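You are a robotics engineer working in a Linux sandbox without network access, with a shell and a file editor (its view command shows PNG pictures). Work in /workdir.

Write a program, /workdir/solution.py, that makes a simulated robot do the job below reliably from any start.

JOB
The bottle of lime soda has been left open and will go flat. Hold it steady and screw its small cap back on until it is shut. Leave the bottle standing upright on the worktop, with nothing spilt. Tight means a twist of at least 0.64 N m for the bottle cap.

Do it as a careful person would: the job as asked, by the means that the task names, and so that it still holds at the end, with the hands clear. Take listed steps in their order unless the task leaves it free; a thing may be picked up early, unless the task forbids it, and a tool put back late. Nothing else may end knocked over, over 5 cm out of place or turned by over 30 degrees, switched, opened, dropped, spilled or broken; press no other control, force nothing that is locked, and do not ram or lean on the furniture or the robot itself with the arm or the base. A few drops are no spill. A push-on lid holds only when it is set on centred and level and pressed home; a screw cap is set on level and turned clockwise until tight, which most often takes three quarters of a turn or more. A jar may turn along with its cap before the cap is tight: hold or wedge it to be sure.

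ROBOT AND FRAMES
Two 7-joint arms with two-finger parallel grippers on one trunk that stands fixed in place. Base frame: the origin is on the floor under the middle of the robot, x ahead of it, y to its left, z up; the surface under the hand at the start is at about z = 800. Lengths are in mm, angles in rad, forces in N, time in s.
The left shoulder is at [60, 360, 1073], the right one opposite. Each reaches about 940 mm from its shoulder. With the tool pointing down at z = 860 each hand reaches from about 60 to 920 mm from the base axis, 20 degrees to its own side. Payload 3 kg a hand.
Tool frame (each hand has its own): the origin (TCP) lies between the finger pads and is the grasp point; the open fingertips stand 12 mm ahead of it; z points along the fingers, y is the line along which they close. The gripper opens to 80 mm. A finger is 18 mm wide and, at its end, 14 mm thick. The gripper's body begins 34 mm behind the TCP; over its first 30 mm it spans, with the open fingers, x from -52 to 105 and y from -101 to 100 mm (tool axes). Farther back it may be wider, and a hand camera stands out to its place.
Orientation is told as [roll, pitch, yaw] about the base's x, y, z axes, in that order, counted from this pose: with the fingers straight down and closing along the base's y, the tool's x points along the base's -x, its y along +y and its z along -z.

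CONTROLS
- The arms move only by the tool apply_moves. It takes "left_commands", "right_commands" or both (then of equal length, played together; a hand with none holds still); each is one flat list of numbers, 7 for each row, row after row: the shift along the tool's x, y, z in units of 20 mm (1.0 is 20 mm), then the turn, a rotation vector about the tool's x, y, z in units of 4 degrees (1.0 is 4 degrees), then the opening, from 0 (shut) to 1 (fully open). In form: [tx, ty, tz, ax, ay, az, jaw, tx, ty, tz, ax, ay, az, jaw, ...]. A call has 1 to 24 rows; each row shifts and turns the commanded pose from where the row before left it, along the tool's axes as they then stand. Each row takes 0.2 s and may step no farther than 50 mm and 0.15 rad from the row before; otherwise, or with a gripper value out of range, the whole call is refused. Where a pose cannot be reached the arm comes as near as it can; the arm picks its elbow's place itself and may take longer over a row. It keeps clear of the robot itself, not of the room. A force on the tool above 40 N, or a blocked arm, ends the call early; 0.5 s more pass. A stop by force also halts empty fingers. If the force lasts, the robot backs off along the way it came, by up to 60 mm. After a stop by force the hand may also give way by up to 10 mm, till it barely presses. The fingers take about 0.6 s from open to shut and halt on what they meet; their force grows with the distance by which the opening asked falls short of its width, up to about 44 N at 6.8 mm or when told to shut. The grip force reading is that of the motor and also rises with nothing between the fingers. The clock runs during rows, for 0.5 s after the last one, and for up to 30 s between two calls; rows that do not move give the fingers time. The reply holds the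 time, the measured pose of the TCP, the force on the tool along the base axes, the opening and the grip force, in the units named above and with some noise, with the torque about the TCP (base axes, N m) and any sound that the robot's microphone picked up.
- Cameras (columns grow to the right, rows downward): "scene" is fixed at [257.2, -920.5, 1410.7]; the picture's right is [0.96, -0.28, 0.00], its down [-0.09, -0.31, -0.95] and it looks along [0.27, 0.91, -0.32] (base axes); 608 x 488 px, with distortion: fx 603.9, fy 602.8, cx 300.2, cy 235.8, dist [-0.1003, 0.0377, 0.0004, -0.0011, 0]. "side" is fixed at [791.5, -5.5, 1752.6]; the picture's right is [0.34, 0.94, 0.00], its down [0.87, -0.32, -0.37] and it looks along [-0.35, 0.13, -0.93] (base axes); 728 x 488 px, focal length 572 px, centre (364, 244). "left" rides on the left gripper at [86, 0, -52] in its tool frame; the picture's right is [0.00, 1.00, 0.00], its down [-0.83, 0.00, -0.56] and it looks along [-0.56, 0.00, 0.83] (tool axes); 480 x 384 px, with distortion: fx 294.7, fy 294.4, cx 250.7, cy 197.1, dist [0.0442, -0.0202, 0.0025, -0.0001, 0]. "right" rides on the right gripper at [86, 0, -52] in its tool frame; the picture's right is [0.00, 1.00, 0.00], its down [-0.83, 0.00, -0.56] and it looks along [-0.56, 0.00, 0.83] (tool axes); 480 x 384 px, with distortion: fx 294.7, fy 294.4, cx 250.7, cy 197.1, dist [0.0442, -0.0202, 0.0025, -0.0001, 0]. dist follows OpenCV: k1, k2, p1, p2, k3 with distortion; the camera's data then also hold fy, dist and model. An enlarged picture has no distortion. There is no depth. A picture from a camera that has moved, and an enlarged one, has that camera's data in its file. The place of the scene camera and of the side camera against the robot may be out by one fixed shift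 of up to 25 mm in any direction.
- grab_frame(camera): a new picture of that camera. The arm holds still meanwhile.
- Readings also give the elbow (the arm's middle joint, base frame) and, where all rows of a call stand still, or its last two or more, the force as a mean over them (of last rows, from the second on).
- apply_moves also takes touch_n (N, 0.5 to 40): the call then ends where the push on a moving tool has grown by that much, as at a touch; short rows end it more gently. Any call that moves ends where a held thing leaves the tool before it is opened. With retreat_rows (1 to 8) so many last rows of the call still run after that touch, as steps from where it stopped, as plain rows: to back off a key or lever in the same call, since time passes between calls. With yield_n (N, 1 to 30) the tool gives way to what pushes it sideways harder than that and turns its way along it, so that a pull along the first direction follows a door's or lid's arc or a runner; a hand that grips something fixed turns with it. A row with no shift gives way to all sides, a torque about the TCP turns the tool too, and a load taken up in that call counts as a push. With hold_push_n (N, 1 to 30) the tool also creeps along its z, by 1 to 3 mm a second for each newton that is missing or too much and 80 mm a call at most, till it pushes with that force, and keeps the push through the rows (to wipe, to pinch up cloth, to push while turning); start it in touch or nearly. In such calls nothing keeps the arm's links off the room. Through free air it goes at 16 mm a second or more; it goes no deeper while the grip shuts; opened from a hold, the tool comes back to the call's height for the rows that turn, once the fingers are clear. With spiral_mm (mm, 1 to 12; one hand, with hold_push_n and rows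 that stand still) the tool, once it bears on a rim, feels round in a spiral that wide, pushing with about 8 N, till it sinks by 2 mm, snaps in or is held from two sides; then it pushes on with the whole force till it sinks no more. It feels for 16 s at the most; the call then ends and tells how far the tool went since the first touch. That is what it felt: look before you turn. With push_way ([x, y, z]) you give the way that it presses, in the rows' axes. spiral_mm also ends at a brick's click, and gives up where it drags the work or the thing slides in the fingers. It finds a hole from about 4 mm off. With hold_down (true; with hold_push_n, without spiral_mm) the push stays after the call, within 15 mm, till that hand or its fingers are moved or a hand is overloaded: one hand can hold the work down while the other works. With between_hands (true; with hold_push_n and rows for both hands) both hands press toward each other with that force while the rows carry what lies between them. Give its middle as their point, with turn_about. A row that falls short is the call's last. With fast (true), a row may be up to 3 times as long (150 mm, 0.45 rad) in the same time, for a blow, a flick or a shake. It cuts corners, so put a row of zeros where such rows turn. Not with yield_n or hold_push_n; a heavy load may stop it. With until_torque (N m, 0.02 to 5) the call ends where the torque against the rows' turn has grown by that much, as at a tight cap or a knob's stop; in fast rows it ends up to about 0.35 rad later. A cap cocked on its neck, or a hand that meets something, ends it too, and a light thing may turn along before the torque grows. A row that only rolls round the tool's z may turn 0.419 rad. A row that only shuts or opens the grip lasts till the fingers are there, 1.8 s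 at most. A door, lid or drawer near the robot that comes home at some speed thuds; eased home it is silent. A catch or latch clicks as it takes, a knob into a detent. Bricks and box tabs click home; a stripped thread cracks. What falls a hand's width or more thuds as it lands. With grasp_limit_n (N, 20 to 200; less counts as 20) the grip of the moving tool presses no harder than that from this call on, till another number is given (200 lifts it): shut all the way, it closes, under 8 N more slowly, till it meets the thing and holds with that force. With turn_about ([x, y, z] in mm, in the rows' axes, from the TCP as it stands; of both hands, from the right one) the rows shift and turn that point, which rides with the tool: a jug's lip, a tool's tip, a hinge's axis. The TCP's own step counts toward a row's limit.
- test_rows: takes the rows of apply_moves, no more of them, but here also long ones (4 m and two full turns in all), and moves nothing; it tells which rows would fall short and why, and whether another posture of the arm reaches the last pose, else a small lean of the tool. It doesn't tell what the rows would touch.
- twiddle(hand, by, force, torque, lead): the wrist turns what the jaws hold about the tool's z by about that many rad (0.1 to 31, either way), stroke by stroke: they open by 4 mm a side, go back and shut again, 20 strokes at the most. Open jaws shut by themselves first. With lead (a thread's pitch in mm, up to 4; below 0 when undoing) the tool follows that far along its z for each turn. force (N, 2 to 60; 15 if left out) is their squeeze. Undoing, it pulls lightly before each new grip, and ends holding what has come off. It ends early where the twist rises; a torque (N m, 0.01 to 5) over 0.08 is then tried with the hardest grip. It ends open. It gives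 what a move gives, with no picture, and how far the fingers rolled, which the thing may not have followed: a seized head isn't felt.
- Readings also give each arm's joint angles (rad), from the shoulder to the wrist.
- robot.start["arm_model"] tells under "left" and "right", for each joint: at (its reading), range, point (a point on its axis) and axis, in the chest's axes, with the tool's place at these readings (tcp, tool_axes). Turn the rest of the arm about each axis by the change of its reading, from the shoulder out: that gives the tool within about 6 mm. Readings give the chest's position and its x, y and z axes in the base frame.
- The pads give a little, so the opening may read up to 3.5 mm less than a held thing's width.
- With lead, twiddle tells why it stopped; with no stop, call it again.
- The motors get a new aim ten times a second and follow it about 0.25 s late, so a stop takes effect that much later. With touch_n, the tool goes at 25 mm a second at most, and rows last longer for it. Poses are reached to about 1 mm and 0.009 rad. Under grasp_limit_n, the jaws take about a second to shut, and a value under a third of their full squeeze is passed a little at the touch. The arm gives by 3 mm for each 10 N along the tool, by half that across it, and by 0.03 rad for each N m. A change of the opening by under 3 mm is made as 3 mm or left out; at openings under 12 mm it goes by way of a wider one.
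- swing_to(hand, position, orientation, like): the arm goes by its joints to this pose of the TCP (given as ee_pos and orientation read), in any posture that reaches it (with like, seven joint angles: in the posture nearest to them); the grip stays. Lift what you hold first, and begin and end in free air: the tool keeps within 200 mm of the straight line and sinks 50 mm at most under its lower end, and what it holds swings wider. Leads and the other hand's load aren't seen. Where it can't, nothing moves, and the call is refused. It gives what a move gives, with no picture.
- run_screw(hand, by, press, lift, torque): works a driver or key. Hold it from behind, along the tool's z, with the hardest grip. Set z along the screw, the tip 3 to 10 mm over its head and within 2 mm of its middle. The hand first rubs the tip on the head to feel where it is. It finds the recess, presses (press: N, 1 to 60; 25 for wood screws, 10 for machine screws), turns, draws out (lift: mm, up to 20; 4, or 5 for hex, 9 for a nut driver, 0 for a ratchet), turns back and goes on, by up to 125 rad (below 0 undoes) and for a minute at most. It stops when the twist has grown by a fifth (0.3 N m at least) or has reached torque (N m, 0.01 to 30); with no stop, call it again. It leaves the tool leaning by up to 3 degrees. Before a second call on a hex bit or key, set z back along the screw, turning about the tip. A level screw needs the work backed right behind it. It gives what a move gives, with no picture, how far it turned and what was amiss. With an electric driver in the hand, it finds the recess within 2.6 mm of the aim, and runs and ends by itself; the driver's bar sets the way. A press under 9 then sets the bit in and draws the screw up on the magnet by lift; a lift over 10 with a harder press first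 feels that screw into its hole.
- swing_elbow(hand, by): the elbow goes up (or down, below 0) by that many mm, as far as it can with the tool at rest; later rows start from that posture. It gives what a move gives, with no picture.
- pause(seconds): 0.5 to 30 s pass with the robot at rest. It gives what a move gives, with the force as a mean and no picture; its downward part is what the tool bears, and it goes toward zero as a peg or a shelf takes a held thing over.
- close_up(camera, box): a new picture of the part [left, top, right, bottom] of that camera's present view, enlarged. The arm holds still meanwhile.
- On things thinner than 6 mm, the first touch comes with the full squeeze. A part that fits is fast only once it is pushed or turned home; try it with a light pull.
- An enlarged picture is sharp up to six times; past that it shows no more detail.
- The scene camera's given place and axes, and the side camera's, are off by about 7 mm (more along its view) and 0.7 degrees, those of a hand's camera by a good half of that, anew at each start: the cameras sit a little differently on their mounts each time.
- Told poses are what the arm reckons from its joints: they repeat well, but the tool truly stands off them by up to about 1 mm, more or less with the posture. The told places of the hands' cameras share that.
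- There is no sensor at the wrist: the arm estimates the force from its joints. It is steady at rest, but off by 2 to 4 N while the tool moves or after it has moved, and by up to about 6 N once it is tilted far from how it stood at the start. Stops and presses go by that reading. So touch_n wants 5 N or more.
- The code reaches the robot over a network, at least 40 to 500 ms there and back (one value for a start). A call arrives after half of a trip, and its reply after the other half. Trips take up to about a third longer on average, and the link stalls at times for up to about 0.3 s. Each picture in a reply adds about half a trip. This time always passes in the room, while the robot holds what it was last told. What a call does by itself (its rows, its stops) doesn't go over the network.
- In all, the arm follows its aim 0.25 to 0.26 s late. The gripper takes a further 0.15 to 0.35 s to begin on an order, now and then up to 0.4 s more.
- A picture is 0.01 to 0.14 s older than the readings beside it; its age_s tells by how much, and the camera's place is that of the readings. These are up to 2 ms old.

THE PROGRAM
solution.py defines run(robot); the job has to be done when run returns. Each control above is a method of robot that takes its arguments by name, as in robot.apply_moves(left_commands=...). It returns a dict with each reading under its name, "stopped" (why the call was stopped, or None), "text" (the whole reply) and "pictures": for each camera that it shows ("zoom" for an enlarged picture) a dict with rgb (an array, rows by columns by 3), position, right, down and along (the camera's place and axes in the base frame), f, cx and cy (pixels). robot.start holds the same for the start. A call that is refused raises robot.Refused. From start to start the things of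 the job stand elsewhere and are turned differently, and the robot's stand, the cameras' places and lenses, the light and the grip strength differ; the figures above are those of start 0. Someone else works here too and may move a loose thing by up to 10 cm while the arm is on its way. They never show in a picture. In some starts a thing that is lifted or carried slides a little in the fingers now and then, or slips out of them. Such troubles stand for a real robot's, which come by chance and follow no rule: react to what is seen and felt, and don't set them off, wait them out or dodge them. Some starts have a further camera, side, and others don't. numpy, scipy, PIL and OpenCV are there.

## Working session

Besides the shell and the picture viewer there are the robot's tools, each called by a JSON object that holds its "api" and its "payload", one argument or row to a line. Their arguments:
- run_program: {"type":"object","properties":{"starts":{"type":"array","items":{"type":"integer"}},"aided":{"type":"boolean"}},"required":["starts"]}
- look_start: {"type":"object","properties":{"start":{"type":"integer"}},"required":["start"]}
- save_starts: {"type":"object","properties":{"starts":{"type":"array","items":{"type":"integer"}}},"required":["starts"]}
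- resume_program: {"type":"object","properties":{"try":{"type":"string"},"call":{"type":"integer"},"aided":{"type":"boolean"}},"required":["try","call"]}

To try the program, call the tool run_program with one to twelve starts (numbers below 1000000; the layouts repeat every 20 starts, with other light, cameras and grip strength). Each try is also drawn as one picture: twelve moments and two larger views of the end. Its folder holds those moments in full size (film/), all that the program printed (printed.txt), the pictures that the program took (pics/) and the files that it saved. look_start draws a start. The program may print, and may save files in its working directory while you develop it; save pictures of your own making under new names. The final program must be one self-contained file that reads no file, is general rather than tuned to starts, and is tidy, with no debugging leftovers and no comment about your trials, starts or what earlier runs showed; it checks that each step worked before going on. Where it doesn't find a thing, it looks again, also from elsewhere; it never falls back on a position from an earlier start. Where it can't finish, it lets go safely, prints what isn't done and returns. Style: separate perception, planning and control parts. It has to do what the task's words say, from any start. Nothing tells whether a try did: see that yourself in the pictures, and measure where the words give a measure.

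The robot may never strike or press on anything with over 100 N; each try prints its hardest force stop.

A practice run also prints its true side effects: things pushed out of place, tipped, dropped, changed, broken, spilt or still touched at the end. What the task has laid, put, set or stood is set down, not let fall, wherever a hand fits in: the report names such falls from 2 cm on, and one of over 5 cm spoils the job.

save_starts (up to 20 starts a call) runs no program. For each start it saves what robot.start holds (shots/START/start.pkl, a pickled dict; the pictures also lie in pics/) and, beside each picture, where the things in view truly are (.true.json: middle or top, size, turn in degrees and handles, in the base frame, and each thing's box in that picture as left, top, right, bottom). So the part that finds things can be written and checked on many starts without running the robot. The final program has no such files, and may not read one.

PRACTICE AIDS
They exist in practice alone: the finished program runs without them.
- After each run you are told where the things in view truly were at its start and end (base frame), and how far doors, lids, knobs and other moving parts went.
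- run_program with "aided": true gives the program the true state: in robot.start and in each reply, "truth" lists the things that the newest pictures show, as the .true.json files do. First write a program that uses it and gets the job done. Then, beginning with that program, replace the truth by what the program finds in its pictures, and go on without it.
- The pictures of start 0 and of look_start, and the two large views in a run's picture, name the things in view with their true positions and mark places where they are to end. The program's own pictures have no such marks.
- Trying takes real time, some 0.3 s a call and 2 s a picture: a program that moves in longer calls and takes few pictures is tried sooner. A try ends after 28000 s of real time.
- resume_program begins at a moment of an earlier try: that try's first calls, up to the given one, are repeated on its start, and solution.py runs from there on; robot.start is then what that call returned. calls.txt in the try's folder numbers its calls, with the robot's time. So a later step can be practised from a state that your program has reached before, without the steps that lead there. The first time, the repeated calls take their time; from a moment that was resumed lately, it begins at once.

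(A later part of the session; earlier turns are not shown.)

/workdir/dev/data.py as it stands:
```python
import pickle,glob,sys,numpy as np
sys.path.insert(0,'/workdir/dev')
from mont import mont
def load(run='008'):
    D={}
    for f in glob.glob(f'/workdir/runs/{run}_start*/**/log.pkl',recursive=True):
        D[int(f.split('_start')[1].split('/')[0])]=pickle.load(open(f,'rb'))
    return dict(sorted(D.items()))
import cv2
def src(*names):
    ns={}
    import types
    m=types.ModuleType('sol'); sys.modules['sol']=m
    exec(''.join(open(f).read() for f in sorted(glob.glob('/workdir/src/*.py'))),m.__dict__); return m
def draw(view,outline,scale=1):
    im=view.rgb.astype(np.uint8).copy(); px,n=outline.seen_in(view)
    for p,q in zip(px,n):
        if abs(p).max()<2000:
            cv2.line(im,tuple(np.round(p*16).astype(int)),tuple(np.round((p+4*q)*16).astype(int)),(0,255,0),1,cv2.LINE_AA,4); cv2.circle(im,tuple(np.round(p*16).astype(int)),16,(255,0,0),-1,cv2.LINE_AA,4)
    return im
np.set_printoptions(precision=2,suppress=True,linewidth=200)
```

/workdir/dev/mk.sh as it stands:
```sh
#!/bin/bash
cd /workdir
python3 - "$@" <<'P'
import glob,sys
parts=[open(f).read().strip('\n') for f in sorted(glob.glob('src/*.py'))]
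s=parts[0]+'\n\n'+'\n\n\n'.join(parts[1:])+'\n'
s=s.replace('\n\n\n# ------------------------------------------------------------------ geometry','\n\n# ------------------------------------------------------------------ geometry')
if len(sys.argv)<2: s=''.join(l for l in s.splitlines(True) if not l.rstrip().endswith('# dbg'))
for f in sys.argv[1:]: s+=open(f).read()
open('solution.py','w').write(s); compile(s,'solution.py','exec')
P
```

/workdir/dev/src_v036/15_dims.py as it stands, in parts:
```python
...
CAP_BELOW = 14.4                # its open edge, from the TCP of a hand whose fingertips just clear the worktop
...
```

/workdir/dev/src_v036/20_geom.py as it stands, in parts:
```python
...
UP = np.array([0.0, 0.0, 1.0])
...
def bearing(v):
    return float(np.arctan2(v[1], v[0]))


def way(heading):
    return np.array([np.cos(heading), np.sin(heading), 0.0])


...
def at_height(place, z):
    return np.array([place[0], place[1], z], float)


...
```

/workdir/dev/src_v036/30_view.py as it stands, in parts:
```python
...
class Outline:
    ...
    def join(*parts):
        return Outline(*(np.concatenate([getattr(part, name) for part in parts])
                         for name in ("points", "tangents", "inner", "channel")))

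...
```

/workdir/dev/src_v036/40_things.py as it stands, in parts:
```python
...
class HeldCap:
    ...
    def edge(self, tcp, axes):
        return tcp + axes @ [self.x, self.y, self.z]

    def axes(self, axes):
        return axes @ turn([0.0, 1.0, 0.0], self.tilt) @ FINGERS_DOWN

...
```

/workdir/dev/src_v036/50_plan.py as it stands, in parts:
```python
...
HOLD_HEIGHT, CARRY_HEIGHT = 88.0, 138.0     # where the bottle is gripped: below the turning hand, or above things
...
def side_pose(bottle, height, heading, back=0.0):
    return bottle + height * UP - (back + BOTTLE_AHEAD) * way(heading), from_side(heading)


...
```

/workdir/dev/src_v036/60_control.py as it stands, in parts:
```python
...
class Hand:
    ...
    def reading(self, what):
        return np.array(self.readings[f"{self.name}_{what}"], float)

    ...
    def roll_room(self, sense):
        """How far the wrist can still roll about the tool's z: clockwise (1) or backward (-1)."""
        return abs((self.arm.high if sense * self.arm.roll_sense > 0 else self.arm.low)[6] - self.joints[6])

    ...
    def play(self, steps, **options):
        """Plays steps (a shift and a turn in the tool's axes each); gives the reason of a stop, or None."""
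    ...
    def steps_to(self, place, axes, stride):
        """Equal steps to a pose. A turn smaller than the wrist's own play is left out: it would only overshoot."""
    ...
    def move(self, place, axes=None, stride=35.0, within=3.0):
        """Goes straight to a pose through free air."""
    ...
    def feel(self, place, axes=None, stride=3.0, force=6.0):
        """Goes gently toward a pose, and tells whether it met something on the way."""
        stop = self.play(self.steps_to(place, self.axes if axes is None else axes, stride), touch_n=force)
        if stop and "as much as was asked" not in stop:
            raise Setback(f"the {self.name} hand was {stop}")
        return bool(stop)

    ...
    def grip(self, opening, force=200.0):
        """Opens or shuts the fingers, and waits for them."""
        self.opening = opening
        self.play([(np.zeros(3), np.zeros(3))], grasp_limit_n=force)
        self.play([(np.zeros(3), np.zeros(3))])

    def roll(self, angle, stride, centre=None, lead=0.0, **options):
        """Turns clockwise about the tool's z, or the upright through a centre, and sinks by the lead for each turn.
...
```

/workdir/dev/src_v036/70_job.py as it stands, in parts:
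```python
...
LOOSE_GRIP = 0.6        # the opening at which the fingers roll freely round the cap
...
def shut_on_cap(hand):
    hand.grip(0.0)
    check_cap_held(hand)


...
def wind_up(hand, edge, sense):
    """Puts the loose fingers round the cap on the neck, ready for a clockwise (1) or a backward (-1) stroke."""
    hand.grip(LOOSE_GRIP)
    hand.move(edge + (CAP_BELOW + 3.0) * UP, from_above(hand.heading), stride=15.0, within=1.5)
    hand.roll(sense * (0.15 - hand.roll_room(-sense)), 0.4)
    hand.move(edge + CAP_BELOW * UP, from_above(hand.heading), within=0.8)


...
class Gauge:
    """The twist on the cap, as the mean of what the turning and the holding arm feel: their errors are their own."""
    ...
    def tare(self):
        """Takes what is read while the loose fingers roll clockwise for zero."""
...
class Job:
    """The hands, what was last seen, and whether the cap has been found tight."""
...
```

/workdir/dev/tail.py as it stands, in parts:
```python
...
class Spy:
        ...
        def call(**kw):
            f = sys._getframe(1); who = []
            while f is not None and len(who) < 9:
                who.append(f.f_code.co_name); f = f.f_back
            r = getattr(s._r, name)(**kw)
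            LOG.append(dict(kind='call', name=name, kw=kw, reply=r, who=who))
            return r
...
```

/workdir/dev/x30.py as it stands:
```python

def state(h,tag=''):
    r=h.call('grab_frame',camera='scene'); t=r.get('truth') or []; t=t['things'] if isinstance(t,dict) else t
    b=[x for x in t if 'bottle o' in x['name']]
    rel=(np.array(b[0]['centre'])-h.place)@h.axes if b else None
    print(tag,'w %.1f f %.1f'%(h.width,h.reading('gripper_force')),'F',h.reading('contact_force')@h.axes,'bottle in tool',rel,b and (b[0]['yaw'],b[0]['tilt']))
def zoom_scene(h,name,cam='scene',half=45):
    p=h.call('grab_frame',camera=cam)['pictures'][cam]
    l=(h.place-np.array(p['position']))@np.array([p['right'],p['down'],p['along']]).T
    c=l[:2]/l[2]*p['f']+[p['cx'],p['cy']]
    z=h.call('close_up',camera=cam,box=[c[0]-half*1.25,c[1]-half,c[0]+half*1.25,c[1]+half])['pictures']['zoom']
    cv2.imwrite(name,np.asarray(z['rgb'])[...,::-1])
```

```bash
cd /workdir; python3 dev/calls.py 037_start6518 1 260 | grep "lift_off\|tighten" | tail -5 | cut -c1-190
cat >> dev/x30.py <<'P'
def truth_of(h):
    r=h.call('grab_frame',camera='scene'); t=r.get('truth') or []; t=t['things'] if isinstance(t,dict) else t
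    return {x['name'][:8]:x for x in t}
def twist_test(turner,holder,edge,steps=16,**opt):
    g=Gauge(turner,holder); wind_up(turner,edge,1); g.tare(); shut_on_cap(turner); out=[]; ws=[]
    for k in range(steps):
        turner.roll(0.04,0.04,**opt); out.append(int(100*g.twist)); ws.append(holder.width)
    turner.grip(LOOSE_GRIP)
    return '%s w %.1f %.1f %.1f'%(' '.join(map(str,out)),ws[0],max(ws),holder.width)
P
cat > dev/x31.py <<'P'

def _run(robot):
    job=Job(robot); turner,h=sorted(job.hands,key=lambda x:x.is_level)
    h.opening=0.0; edge=turner.place-CAP_BELOW*UP; turner.grip(LOOSE_GRIP)
    h0=bearing(h.axes[:,2]); foot=at_height(edge,800); h.grip(1.0); y0=truth_of(h)['bottle o']['yaw']
    for dh,ahead,op,f in ((0,4,0,20),(0,9,0,20),(0,4,58/80,200),(15,4,0,20),(15,9,0,20),(0,9,0,24),(0,4,0,24)):
        y=truth_of(h)['bottle o']['yaw']
        hd=h0+np.radians((dh+y-y0+15)%30-15)
        h.move(*side_pose(foot,HOLD_HEIGHT,hd,ahead-4),stride=10,within=0.8)
        h.grip(op,f); h.grip(op,f); f0=float(h.reading('gripper_force'))
        r=twist_test(turner,h,edge); y1=truth_of(h)['bottle o']['yaw']
        h.grip(1.0); b=truth_of(h)['bottle o']; rel=(np.array(b['centre'])-h.place)@h.axes
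        print(dh,ahead,op,f,f0,'|',r,'turned',y1-y,'open',h.width,rel[1:])
        if h.width<78.8 or abs(rel[1])>5: print('stuck'); return
        foot=at_height(b['centre'],800); edge=at_height(foot,edge[2])
P
dev/mk.sh dev/tail.py dev/x30.py dev/x31.py
```

```text
233 262.2 r roll<tighten<turn_stroke 1 {} [649.5, 18.5, 1016.7] [0.009, -0.011, -2.988] F [-1.4, -2.0, 2.8] T [-0.07, 0.13, 0.76] w 30.4 50.3   
234 263.2 r grip<lift_off<cap_bottle 1 {'grasp_limit_n': 200.0} [649.4, 18.5, 1016.7] [0.003, -0.002, -3.005] F [-0.6, 0.2, 1.5] T [-0.26, 0.13, -0.13] w 48.2 0.2   
235 263.9 r grip<lift_off<cap_bottle 1 {} [649.4, 18.5, 1016.8] [0.003, -0.002, -3.005] F [-0.6, 0.1, 1.5] T [-0.25, 0.12, -0.13] w 48.2 0.0   
236 265.7 r feel<lift_off<cap_bottle 6 {'touch_n': 8.0} [649.3, 18.1, 1043.6] [0.003, -0.002, -3.005] F [-0.6, -0.3, 1.5] T [0.12, 0.12, -0.27] w 48.2 0.0   
237 266.4 r move<draw_back<lift_off 1 {} [648.6, 18.5, 1064.6] [0.003, -0.002, -3.005] F [0.5, -0.6, 0.5] T [0.06, 0.06, 0.0] w 48.2 0.0   
```

{"api": "resume_program", "payload": {
  "try": "037_start6518",
  "call": 235,
  "aided": true
}}

```text
start 6518: the program ran to its end; ended at 289 s after 28 calls; force stops 3, the hardest at 65 N; side effects: soda bottle tipped; spilled 355 ml or g; soda bottle was pushed out of place; something was spilt; picture: runs/051_start6518/film.png
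truly, at the start (base frame, mm): bottle of lime soda middle [773.0, -219.0, 907.0], turned -159.0 degrees; glass mug middle [866.0, 166.0, 847.0], turned 118.0 degrees; bottle cap middle [730.0, -130.0, 808.0], turned 0.0 degrees
truly, at the end (base frame, mm): bottle of lime soda middle [719.0, -54.0, 831.0], turned -15.0 degrees; bottle cap middle [737.0, -132.0, 808.0], turned -2.0 degrees; glass mug middle [866.0, 166.0, 847.0], turned 118.0 degrees; coaster middle [880.0, -130.0, 803.0], turned 10.0 degrees; kettle switch middle [1048.0, -114.0, 838.0], turned to 0.0 degrees (shut 0.0, open 14.0)
truly, parts that move: kettle switch turns from 0 (shut) to 14 (open) degrees: 0 at the start, 0 to 0 on the way, 0 at the end; top drawer slides from 0 (shut) to 360 (open) mm: 0 at the start, 0 to 0 on the way, 0 at the end; electric kettle lid turns from 0 (shut) to 82 (open) degrees: -0 at the start, -0 to -0 on the way, -0 at the end; middle drawer slides from 0 (shut) to 360 (open) mm: 0 at the start, 0 to 0 on the way, 0 at the end
Traceback (most recent call last):
  File "solution.py", line 1869, in run
    _run(Spy(robot))
    ~~~~^^^^^^^^^^^^
  File "solution.py", line 1904, in _run
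    r=twist_test(turner,h,edge); y1=truth_of(h)['bottle o']['yaw']
  File "solution.py", line 1889, in twist_test
    g=Gauge(turner,holder); wind_up(turner,edge,1); g.tare(); shut_on_cap(turner); out=[]; ws=[]
                                                              ~~~~~~~~~~~^^^^^^^^
  File "solution.py", line 1480, in shut_on_cap
    check_cap_held(hand)
    ~~~~~~~~~~~~~~^^^^^^
  File "solution.py", line 1475, in check_cap_held
    raise Setback("the cap is not between the fingers")
<run_path>.Setback: the cap is not between the fingers
```

```bash
cd /workdir; cp dev/solution_v036.py solution.py; python3 dev/calls.py 051_start6518 1 28 | cut -c1-250 | head -14; grep -n -i "stop\|force" runs/051_start6518/calls.txt | head; diff <(cut -d' ' -f1-4 runs/037_start6518/calls.txt | head -235) <(cut -d' ' -f1-4 runs/051_start6518/calls.txt | head -235) | head -8
```

```text
1 263.5 r grip<_run<<module> 1 {'grasp_limit_n': 200.0} [673.9, 22.4, 924.4] [0.089, 0.075, -0.429] F [0.8, 0.6, 2.6] T [-0.15, 0.24, 0.01] w 47.9 0.1   
2 264.3 r grip<_run<<module> 1 {} [673.9, 22.4, 924.4] [0.089, 0.075, -0.429] F [0.8, 0.6, 2.6] T [-0.15, 0.26, 0.01] w 47.9 0.1   
3 266.6 l grip<_run<<module> 1 {'grasp_limit_n': 200.0} [619.6, 7.8, 882.6] [-2.173, 1.41, -0.024] F [3.5, 2.8, -1.0] T [-0.38, -0.26, -0.4] w 79.9 0.0   
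4 267.3 l grip<_run<<module> 1 {} [619.7, 7.9, 882.6] [-2.171, 1.41, -0.022] F [3.6, 2.8, -1.0] T [-0.39, -0.25, -0.41] w 79.9 0.0   
5 grab_frame truth_of<_run<<module> [('bottle o', [719.0, -54.0, 831.0], -15.0, 90), ('bottle c', [737.0, -132.0, 808.0], -2.0, 0)]
6 grab_frame truth_of<_run<<module> [('bottle o', [719.0, -54.0, 831.0], -15.0, 90), ('bottle c', [737.0, -132.0, 808.0], -2.0, 0)]
7 269.3 l move<_run<<module> 6 {} [671.4, 26.2, 888.2] [0.229, 1.569, 2.375] F [1.0, 2.6, -1.8] T [-0.57, -0.3, -0.11] w 79.9 0.2   
8 273.8 l grip<_run<<module> 1 {'grasp_limit_n': 20} [671.1, 26.0, 888.0] [0.155, 1.567, 2.302] F [1.2, 2.9, -2.3] T [-0.63, -0.33, -0.15] w 0.0 0.1   
9 274.6 l grip<_run<<module> 1 {} [671.1, 25.9, 888.0] [0.155, 1.567, 2.302] F [1.2, 2.8, -2.3] T [-0.6, -0.33, -0.16] w 0.0 0.0   
10 275.3 l grip<_run<<module> 1 {'grasp_limit_n': 20} [671.1, 26.0, 888.0] [0.155, 1.567, 2.3] F [1.2, 2.8, -2.2] T [-0.58, -0.32, -0.14] w 0.0 0.1   
11 276.1 l grip<_run<<module> 1 {} [671.1, 25.9, 888.0] [0.154, 1.567, 2.3] F [1.2, 2.8, -2.3] T [-0.62, -0.33, -0.13] w 0.0 0.0   
12 276.8 r grip<wind_up<twist_test 1 {'grasp_limit_n': 200.0} [673.9, 22.4, 924.4] [0.089, 0.075, -0.429] F [-0.5, -0.5, 3.2] T [-0.11, 0.03, -0.1] w 47.9 0.0   
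13 277.6 r grip<wind_up<twist_test 1 {} [673.9, 22.4, 924.4] [0.089, 0.075, -0.429] F [-0.5, -0.5, 3.2] T [-0.09, 0.01, -0.1] w 47.9 0.0   
14 278.8 r move<wind_up<twist_test 3 {} [674.0, 22.7, 927.7] [0.004, 0.0, -0.426] F [-0.5, 0.0, 2.0] T [0.05, 0.0, -0.32] w 47.9 0.0   
154,158c154,158
< 154 163.6 s apply_moves
< 155 166.0 s apply_moves
< 156 167.0 s pause
< 157 167.1 s close_up
< 158 168.6 s apply_moves
---
> 154 162.4 s apply_moves
```

View /workdir/runs/051_start6518/film.png

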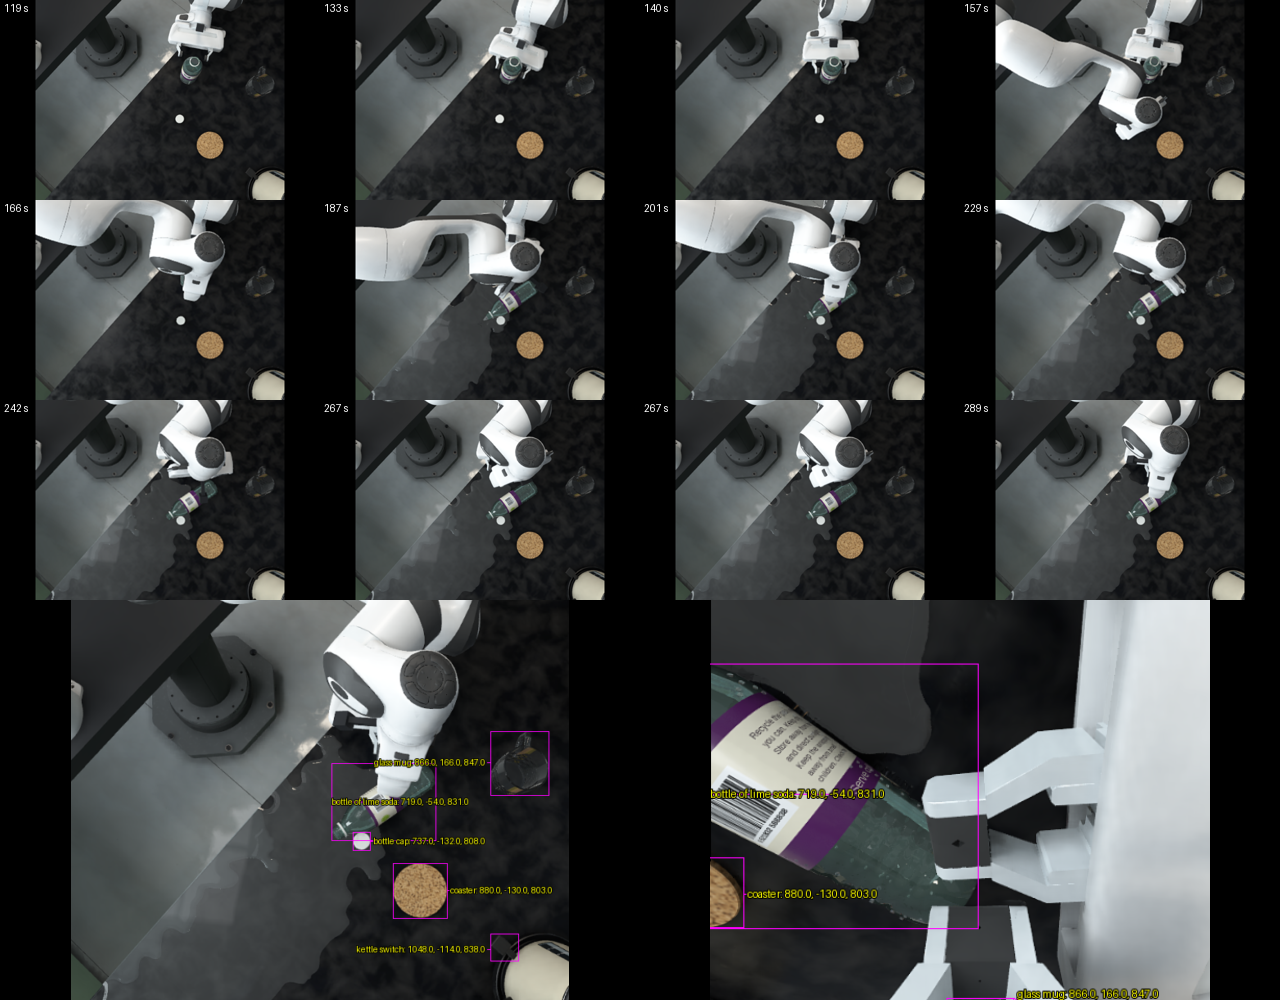

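```bash
cd /workdir; python3 dev/calls.py 037_start9807 1 260 | grep "lift_off" | head -2 | cut -c1-120; dev/mk.sh dev/tail.py dev/x30.py dev/x31.py
```

```text
204 252.6 r grip<lift_off<cap_bottle 1 {'grasp_limit_n': 200.0} [632.4, 101.4, 1017.0] [-0.009, -0.006, -2.871] F [-0.6,
205 253.5 r grip<lift_off<cap_bottle 1 {} [632.6, 101.3, 1017.2] [-0.009, -0.004, -2.871] F [-0.8, -0.5, -1.4] T [-0.07,
```

{"api": "resume_program", "payload": {
  "try": "037_start9807",
  "call": 205,
  "aided": true
}}

```text
start 9807: the program ran to its end; ended at 528 s after 293 calls; force stops 0; side effects: none; picture: runs/052_start9807/film.png
truly, at the start (base frame, mm): bottle of lime soda middle [639.0, 160.0, 907.0], turned -74.0 degrees; bottle cap middle [730.0, -130.0, 808.0], turned 0.0 degrees
truly, at the end (base frame, mm): bottle of lime soda middle [633.0, 103.0, 907.0], turned -175.0 degrees; bottle cap middle [633.0, 103.0, 1009.0], turned 15.0 degrees; coaster middle [880.0, -130.0, 803.0], turned 10.0 degrees; kitchen scale tare button middle [894.0, 385.0, 819.0], slid to -0.0 (shut 0.0, open 2.0)
truly, parts that move: kitchen scale tare button slides from 0 (shut) to 2 (open) mm: -0 at the start, -0 to -0 on the way, -0 at the end; kettle switch turns from 0 (shut) to 14 (open) degrees: 0 at the start, 0 to 0 on the way, 0 at the end; electric kettle lid turns from 0 (shut) to 82 (open) degrees: -0 at the start, -0 to -0 on the way, -0 at the end; top drawer slides from 0 (shut) to 360 (open) mm: 0 at the start, 0 to 0 on the way, 0 at the end; middle drawer slides from 0 (shut) to 360 (open) mm: 0 at the start, 0 to 0 on the way, 0 at the end
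0 4 0 20 17.7 | 46 73 76 79 78 82 77 71 86 83 91 89 86 82 79 79 w 57.4 57.7 57.4 turned 0.0 open 79.5 [-0.5   3.94]
0 9 0 20 17.5 | 33 68 73 77 83 80 74 69 55 53 69 79 81 89 65 86 w 57.4 58.3 58.3 turned -8.0 open 80.0 [0.1  9.31]
0 4 0.725 200 7.4 | 31 36 62 57 46 44 32 37 27 32 30 9 9 1 30 46 w 59.7 60.0 59.2 turned -32.0 open 80.0 [0.03 2.82]
15 4 0 20 17.6 | 48 45 45 26 32 23 34 71 70 63 73 72 71 77 73 75 w 59.2 59.2 58.6 turned -23.0 open 80.0 [-0.2   2.68]
15 9 0 20 17.3 | 49 45 38 44 37 36 55 83 76 94 91 80 86 94 95 77 w 59.2 59.2 58.6 turned -26.0 open 80.0 [ 0.01 11.7 ]
0 9 0 24 20.9 | 57 79 76 76 93 100 99 110 109 108 102 96 92 86 82 76 w 56.8 57.4 57.4 turned -5.0 open 80.0 [-0.08  9.51]
0 4 0 24 20.8 | 45 79 75 73 68 59 68 92 108 115 121 114 123 108 101 98 w 57.1 57.4 57.1 turned -1.0 open 80.0 [-0.21  4.07]
```

```bash
cd /workdir; cat >> dev/x30.py <<'P'
def rel_of(h):
    b=truth_of(h)['bottle o']; return b,((np.array(b['centre'])-h.place)@h.axes)[1:]
def stress(robot,forces,K,seed=0):
    job=Job(robot); turner,h=sorted(job.hands,key=lambda x:x.is_level); rng=np.random.default_rng(seed)
    edge=turner.place-CAP_BELOW*UP; turner.grip(LOOSE_GRIP)
    h0=bearing(h.axes[:,2]); foot=at_height(edge,800); h.grip(1.0)
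    for f in forces:
      line=[]
      for k in range(K):
        b,rel=rel_of(h); foot=at_height(b['centre'],800); edge=at_height(foot,edge[2])
        h.move(*side_pose(foot,HOLD_HEIGHT,h0+rng.uniform(-.26,.26),rng.uniform(-1,1)),stride=25,within=0.8)
        h.grip(0.0,f); w0=h.width
        if turner.roll_room(1)<1.0: wind_up(turner,edge,1)
        turner.move(edge+CAP_BELOW*UP,within=1.); shut_on_cap(turner); p=turner.place; ws=[]
        d=3.0*way(rng.uniform(0,6.28))+1.5*UP
        turner.play(turner.steps_to(p+d,turner.axes,2.)); ws.append(h.width)
        turner.roll(0.5,0.05); ws.append(h.width)
        turner.play(turner.steps_to(p-d*[1,1,0],turner.axes,2.)); ws.append(h.width)
        turner.grip(LOOSE_GRIP); ws.append(h.width)
        h.grip(1.0); b,rel=rel_of(h); line.append('%.0f'%(max(ws)))
        if h.width<78.8 or abs(rel[0])>5:
            print(f,' '.join(line),'WEDGED',w0,ws,h.width,rel); return job,turner,h,edge
      print(f,' '.join(line),'free')
P
cat > dev/x31.py <<'P'

def _run(robot):
    r=stress(robot,(20,24,28,32),14)
    if r:
        job,turner,h,edge=r; b,rel=rel_of(h)
        turner.move(at_height(b['centre'],edge[2]+CAP_BELOW),within=1.); shut_on_cap(turner)
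        turner.feel(turner.place-8*UP,force=20.,stride=1.)
        for name,d in (('side',[0,np.sign(rel[0])*3,0]),)*3+(('back',[0,0,-4]),)*4:
            s=h.play([(np.array(d,float)/2,np.zeros(3))]*2); state(h,name+' '+str(s)[:30])
        turner.grip(LOOSE_GRIP); state(h,'let go')
P
dev/mk.sh dev/tail.py dev/x30.py dev/x31.py
```

```text
(no output)
```

{"api": "resume_program", "payload": {
  "try": "037_start9807",
  "call": 205,
  "aided": true
}}

```text
start 9807: the program ran to its end; ended at 1144 s after 753 calls; force stops 0; side effects: soda bottle is still touched; soda bottle/cap is still touched; picture: runs/053_start9807/film.png
truly, at the start (base frame, mm): bottle of lime soda middle [639.0, 160.0, 907.0], turned -74.0 degrees; bottle cap middle [730.0, -130.0, 808.0], turned 0.0 degrees
truly, at the end (base frame, mm): bottle of lime soda middle [605.0, 135.0, 907.0], turned 91.0 degrees; bottle cap middle [606.0, 135.0, 1010.0], turned -79.0 degrees; kitchen scale tare button middle [894.0, 385.0, 819.0], slid to -0.0 (shut 0.0, open 2.0); coaster middle [880.0, -130.0, 803.0], turned 10.0 degrees
truly, parts that move: kitchen scale tare button slides from 0 (shut) to 2 (open) mm: -0 at the start, -0 to -0 on the way, -0 at the end
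20 58 59 59 59 59 59 59 58 59 59 59 59 59 58 free
24 58 59 58 58 58 59 59 58 59 58 59 57 59 59 free
28 57 58 56 57 60 58 58 58 57 57 57 58 57 58 free
32 62 WEDGED 58.0 [58.0, 61.5, 61.5, 62.1] 72.5 [ 5.04 -2.54]
side None w 75.1 f 0.1 F [  3.33 -10.22  -3.88] bottle in tool [18.56  6.02 -2.41] (92.0, 0)
side None w 75.1 f 0.1 F [  1.65 -16.94  -1.41] bottle in tool [18.57  5.77 -2.36] (92.0, 0)
side None w 75.4 f 0.0 F [  1.67 -19.21  -2.52] bottle in tool [18.22  6.4  -2.44] (92.0, 1)
back None w 75.4 f 0.1 F [  0.14 -16.66   3.82] bottle in tool [18.39  6.07 -2.96] (92.0, 1)
back None w 75.4 f 0.2 F [ -0.37 -16.01   8.73] bottle in tool [19.35  6.19 -2.8 ] (92.0, 1)
back None w 76.0 f 0.1 F [ -0.23 -14.91  12.44] bottle in tool [19.    6.47 -2.05] (92.0, 2)
back None w 76.3 f 0.1 F [ -0.79 -15.17  14.91] bottle in tool [18.84  6.47 -1.88] (92.0, 2)
let go w 77.7 f 0.1 F [ 4.31  0.04 -3.05] bottle in tool [18.25  7.1  -2.52] (91.0, 1)
```

```bash
cd /workdir; ls; ls src dev; wc -l src/*; cat dev/mk.sh
```

```text
dev
pics
runs
shots
solution.py
src
start0
dev:
ba.py
ba2.py
base.py
calls.py
data.py
e1.py
e10.py
e2.py
e3.py
e30.py
e31.py
e32.py
e33.py
e34.py
e4.py
e5.py
e6.py
e7.py
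e8.py
e9.py
ed.py
kin.py
left.png
mk.sh
mont.py
plans_after.txt
plans_before.txt
probe.py
replay.py
right.png
scene.png
show.py
solution_v036.py
src_v036
t1.py
t10.py
t11.py
t12.py
t13.py
t14.py
t15.py
t16.py
t17.py
t18.py
t19.py
t2.py
t20.py
t21.py
t22.py
t23.py
t24.py
t25.py
t26.py
t27.py
t28.py
t29.py
t3.py
t30.py
t31.py
t32.py
t4.py
t5.py
t6.py
t7.py
t8.py
t9.py
tail.py
v.png
x1.py
x2.py
x20.py
x3.py
x30.py
x31.py
x4.py
x5.py
x6.py
x_rounds.py
xlib.py

src:
10_head.py
15_dims.py
20_geom.py
30_view.py
40_things.py
50_plan.py
60_control.py
70_job.py
   15 src/10_head.py
   19 src/15_dims.py
   67 src/20_geom.py
  179 src/30_view.py
  348 src/40_things.py
  411 src/50_plan.py
  191 src/60_control.py
  597 src/70_job.py
 1827 total
#!/bin/bash
cd /workdir
python3 - "$@" <<'P'
import glob,sys
parts=[open(f).read().strip('\n') for f in sorted(glob.glob('src/*.py'))]
s=parts[0]+'\n\n'+'\n\n\n'.join(parts[1:])+'\n'
s=s.replace('\n\n\n# ------------------------------------------------------------------ geometry','\n\n# ------------------------------------------------------------------ geometry')
if len(sys.argv)<2: s=''.join(l for l in s.splitlines(True) if not l.rstrip().endswith('# dbg'))
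for f in sys.argv[1:]: s+=open(f).read()
open('solution.py','w').write(s); compile(s,'solution.py','exec')
P
```

```bash
cd /workdir; cat src/10_head* src/15_dims* src/20_geom* src/30_view*
```

```text
"""Screws the cap back onto an open soda bottle with two arms.

One hand holds the bottle from the side, and first brings it within the other arm's reach if need be.
The other hand picks the cap up from above, sets it on the neck and turns it until the twist shows it tight.
The parts of this file: dimensions, geometry, perception, planning, control, and the job's steps.
Lengths are in mm, angles in rad, forces in N and torques in N m; places are in the base frame.
"""
from dataclasses import dataclass

import cv2
import numpy as np
from scipy import ndimage
from scipy.optimize import least_squares
from scipy.spatial.transform import Rotation

# ------------------------------------------------------------------ dimensions

WORKTOP = 800.0                 # its rough height; each thing's own height is taken from the pictures
HANDS = ("left", "right")

# The bottle, with heights counted from its foot. The ring is the white one that stays on the neck.
BOTTLE_RADIUS, BOTTLE_HEIGHT = 32.0, 214.0
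BOTTLE_FACETS = 12              # its wall is not quite round to the touch
LABEL_RADIUS = 32.3
LABEL_BANDS = ((81.2, 95.4), (137.1, 142.3))
RING_OUTER, RING_INNER, RING_LOW, RING_TOP = 15.2, 13.1, 195.2, 198.7

# The cap, with heights counted from its open edge. Its top edge is rounded, so its outline is a little lower.
CAP_RADIUS, CAP_HEIGHT = 15.7, 16.0
CAP_CROWN_RADIUS, CAP_CROWN_HEIGHT = 15.35, 15.5
CAP_BELOW = 14.4                # its open edge, from the TCP of a hand whose fingertips just clear the worktop
CAP_SEATED, CAP_SHUT = 206.5, 201.0     # its open edge over the bottle's foot: just set on, and screwed down
THREAD_LEAD = 2.9
TIGHT = 0.64
# ------------------------------------------------------------------ geometry

UP = np.array([0.0, 0.0, 1.0])
FINGERS_DOWN = np.diag([-1.0, 1.0, -1.0])


def unit(v):
    return v / np.linalg.norm(v, axis=-1, keepdims=True)


def turn(axis, angle):
    """The matrix of a turn about a unit axis."""
    x, y, z = axis
    k = np.array([[0.0, -z, y], [z, 0.0, -x], [-y, x, 0.0]])
    return np.eye(3) + np.sin(angle) * k + (1.0 - np.cos(angle)) * k @ k


def levelling(axis):
    """The matrix of the least turn that sets a nearly upright axis upright."""
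    return Rotation.from_rotvec(np.cross(axis, UP)).as_matrix()


def bearing(v):
    return float(np.arctan2(v[1], v[0]))


def way(heading):
    return np.array([np.cos(heading), np.sin(heading), 0.0])


def wrapped(angle):
    return np.arctan2(np.sin(angle), np.cos(angle))


def at_height(place, z):
    return np.array([place[0], place[1], z], float)


def apart(a, b):
    """The distance between places, seen from above."""
    return np.linalg.norm(np.asarray(a)[..., :2] - np.asarray(b)[..., :2], axis=-1)


def axes_of(orientation):
    """The tool's axes for a roll, pitch and yaw."""
    return Rotation.from_euler("xyz", orientation).as_matrix() @ FINGERS_DOWN


def orientation_of(axes):
    """The roll, pitch and yaw of the tool's axes; with the fingers level, where they are ambiguous, the roll is 0."""
    spin = axes @ FINGERS_DOWN
    upright = np.hypot(spin[2, 1], spin[2, 2])
    roll = np.arctan2(spin[2, 1], spin[2, 2]) if upright > 1e-6 else 0.0
    yaw = bearing(np.cross(spin @ turn([1.0, 0.0, 0.0], -roll)[:, 1], UP))
    return [float(roll), float(np.arctan2(-spin[2, 0], upright)), float(yaw)]


def from_above(heading, lean=0.0):
    """Tool axes with the fingers down, or leaning forward, and the camera looking toward the heading."""
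    return turn(UP, heading) @ turn([0.0, 1.0, 0.0], -lean) @ FINGERS_DOWN


def from_side(heading):
    """Tool axes with the fingers level toward the heading and the camera on top."""
    return np.column_stack([UP, np.cross(way(heading), UP), way(heading)])


# ------------------------------------------------------------------ perception: pictures and outlines

WHITE, PURPLE = 0, 1


@dataclass
class Mount:
    """A hand camera's place, and its right, down and along as rows, in the tool frame."""
    position: np.ndarray
    axes: np.ndarray

    @staticmethod
    def as_told(picture, tcp, tool):
        axes = Rotation.from_matrix([picture["right"], picture["down"], picture["along"]]).as_matrix()
        return Mount((np.array(picture["position"]) - tcp) @ tool, axes @ tool)

    def corrected(self, error):
        """The mount after a shift and a turn, both in the camera's axes."""
        return Mount(self.position + error[:3] @ self.axes, Rotation.from_rotvec(error[3:]).as_matrix() @ self.axes)


class View:
    """A picture from a hand's camera, with the poses of the tool and of the camera."""

    def __init__(self, picture, mount, tcp, tool):
        self.rgb = np.asarray(picture["rgb"], np.float32)
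        self.tcp, self.tool = tcp, tool
        self.position, self.axes = tcp + tool @ mount.position, mount.axes @ tool.T
        self.focal = np.array([picture["f"], picture.get("fy", picture["f"])], float)
        self.centre = np.array([picture["cx"], picture["cy"]], float)
        self.dist = np.asarray(picture.get("dist", np.zeros(5)), float)
        self.size = np.array(self.rgb.shape[1::-1])
        red, green, blue = cv2.split(cv2.GaussianBlur(self.rgb, (0, 0), 1.0))
        self.channels = np.stack([self.rgb.min(axis=2),
                                  400.0 * (np.minimum(red, blue) - green) / (red + green + blue + 40.0)])

    def project(self, points):
        """Columns and rows of points; those behind the camera fall far outside the picture."""
        local = (np.asarray(points, float) - self.position) @ self.axes.T
        depth = np.maximum(local[..., 2], 1e-3)
        x, y = np.clip(local[..., 0] / depth, -9, 9), np.clip(local[..., 1] / depth, -9, 9)
        k1, k2, p1, p2, k3 = self.dist
        r2 = np.minimum(x * x + y * y, 1.5)
        radial = 1.0 + k1 * r2 + k2 * r2 ** 2 + k3 * r2 ** 3
        bent = np.stack([x * radial + 2 * p1 * x * y + p2 * (r2 + 2 * x * x),
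                         y * radial + 2 * p2 * x * y + p1 * (r2 + 2 * y * y)], axis=-1)
        return np.where(local[..., 2:] > 1.0, bent * self.focal + self.centre, -1e4)

    def on_level(self, pixel, z):
        """Where the ray through a pixel meets the height z, or None."""
        flat = (np.asarray(pixel, float) - self.centre) / self.focal
        x, y = cv2.undistortPoints(flat.reshape(1, 1, 2), np.eye(3), self.dist)[0, 0]
        ray = np.array([x, y, 1.0]) @ self.axes
        reach = (z - self.position[2]) / ray[2] if abs(ray[2]) > 0.05 else -1.0
        return self.position + reach * ray if reach > 0 else None

    def shows(self, pixels, border=3):
        return np.all((pixels >= border) & (pixels < self.size - border), axis=-1)

    def pixels_per_mm(self, point):
        return self.focal[0] / max((point - self.position) @ self.axes[2], 1.0)


@dataclass
class Outline:
    """Points on a thing's edges, the edges' directions, points on their stronger side, and the channel to use."""
    points: np.ndarray
    tangents: np.ndarray
    inner: np.ndarray
    channel: np.ndarray

    @staticmethod
    def join(*parts):
        return Outline(*(np.concatenate([getattr(part, name) for part in parts])
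                         for name in ("points", "tangents", "inner", "channel")))

    def placed(self, origin, axes=np.eye(3)):
        return Outline(self.points @ axes.T + origin, self.tangents @ axes.T,
                       self.inner @ axes.T + origin, self.channel)

    def seen_in(self, view):
        """The points' pixels and the unit normals toward the stronger side."""
        pixels = view.project(self.points)
        along = view.project(self.points + 0.1 * self.tangents) - pixels
        normals = along[:, ::-1] * [1.0, -1.0] / (np.linalg.norm(along, axis=1, keepdims=True) + 1e-9)
        side = np.sum(normals * (view.project(self.inner) - pixels), axis=1)
        return pixels, normals * np.where(side < 0, -1.0, 1.0)[:, None]


def line_edge(start, end, inward, count, channel=WHITE):
    points = np.linspace(start, end, count)
    tangent = unit(np.subtract(end, start, dtype=float))
    return Outline(points, np.tile(tangent, (count, 1)), points + inward, np.full(count, channel))


def arc_edge(radius, z, angles, inward, channel=WHITE):
    """Part of a circle about the z axis; inward is the step (outward, up) to the stronger side."""
    out = np.column_stack([np.cos(angles), np.sin(angles), np.zeros(len(angles))])
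    points = radius * out + z * UP
    return Outline(points, np.cross(UP, out), points + inward[0] * out + inward[1] * UP,
                   np.full(len(angles), channel))


def flank_edges(radius, low, high, eye, count, channel=WHITE):
    """The two sides of a cylinder about the z axis, as seen from the eye."""
    half = np.arccos(min(radius / max(np.hypot(eye[0], eye[1]), 1e-6), 1.0))
    outs = [way(bearing(eye) + side * half) for side in (-1, 1)]
    return Outline.join(*(line_edge(radius * out + low * UP, radius * out + high * UP, -out, count, channel)
                          for out in outs))


@dataclass
class Fit:
    """What was fitted, and the share of its edge points that the picture bears out."""
    values: object
    support: float


def sample(layers, channel, pixels):
    index = np.broadcast_to(channel.reshape((-1,) + (1,) * (pixels.ndim - 2)), pixels.shape[:-1])
    return ndimage.map_coordinates(layers, [index, pixels[..., 1], pixels[..., 0]], order=1, mode="nearest")


def slope_across(view, channel, pixels, normals, blur):
    """How fast each point's channel rises along its normal, at an array of pixels for each point."""
    layers = ndimage.gaussian_filter(view.channels, (0, blur, blur))
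    step = normals[:, None, :]
    rise = sample(layers, channel, pixels + step) - sample(layers, channel, pixels - step)
    return rise * view.shows(pixels)


def best_overlay(view, outline, reach):
    """The outline's pixels, shifted by up to reach mm and scaled a little so as to lie best on the edges."""
    pixels, normals = outline.seen_in(view)
    reach = reach * view.pixels_per_mm(outline.points.mean(axis=0))
    stride = max(reach / 20.0, 1.0)
    steps = np.arange(-reach, reach + 0.1, stride)
    shifts = np.stack(np.meshgrid(steps, steps), axis=-1).reshape(-1, 1, 2)
    middle = pixels.mean(axis=0)
    trials = np.concatenate([middle + scale * (pixels - middle) + shifts for scale in np.linspace(0.91, 1.09, 7)])
    slope = slope_across(view, outline.channel, trials.transpose(1, 0, 2), normals, max(stride, 1.2))
    return trials[np.argmax(np.tanh(slope / 15.0).sum(axis=0))]


def nearest_edges(view, channel, pixels, normals, reach):
    """For each point, the distance along its normal to the clearest edge within reach, and that edge's slope."""
    steps = np.arange(-reach, reach + 0.01, 0.25)
    slope = slope_across(view, channel, pixels[:, None] + steps[:, None] * normals[:, None], normals, 1.0)
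    peak = np.zeros(slope.shape, bool)
    peak[:, 1:-1] = (slope[:, 1:-1] >= slope[:, :-2]) & (slope[:, 1:-1] > slope[:, 2:])
    best = np.argmax(slope * peak * np.exp(-0.5 * (steps / reach) ** 2), axis=1)
    return steps[best], (slope * peak)[np.arange(len(best)), best]


def fit_outline(view, shape, guess, spread, reach):
    """Fits shape(values), an Outline, to the edges in a view.

    The values start at guess and are held to it as far as spread says; the outline may lie off by reach mm.
    """
    guess, spread = np.asarray(guess, float), np.asarray(spread, float)
    outline = shape(guess)
    pixels, normals = best_overlay(view, outline, reach), outline.seen_in(view)[1]
    values = guess
    for search, softness in ((6.0, 50.0), (6.0, 1.5), (4.0, 1.0), (2.5, 0.7)):
        offset, slope = nearest_edges(view, outline.channel, pixels, normals, search)
        edges = pixels + offset[:, None] * normals
        weights = np.sqrt(np.clip(slope / 20.0, 0.0, 1.0))

        def cost(trial):
            miss = np.sum((view.project(shape(trial).points) - edges) * normals, axis=1)
            return np.concatenate([weights * softness * np.arctan(miss / softness), (trial - guess) / spread])

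        values = least_squares(cost, values, x_scale=spread, max_nfev=15).x
        pixels, normals = shape(values).seen_in(view)
    slack = max(1.5, 0.45 * view.pixels_per_mm(outline.points.mean(axis=0)))
    borne_out = (np.abs(np.sum((pixels - edges) * normals, axis=1)) < slack) & (slope > 4.0)
    return Fit(values, float(borne_out.mean()))
```

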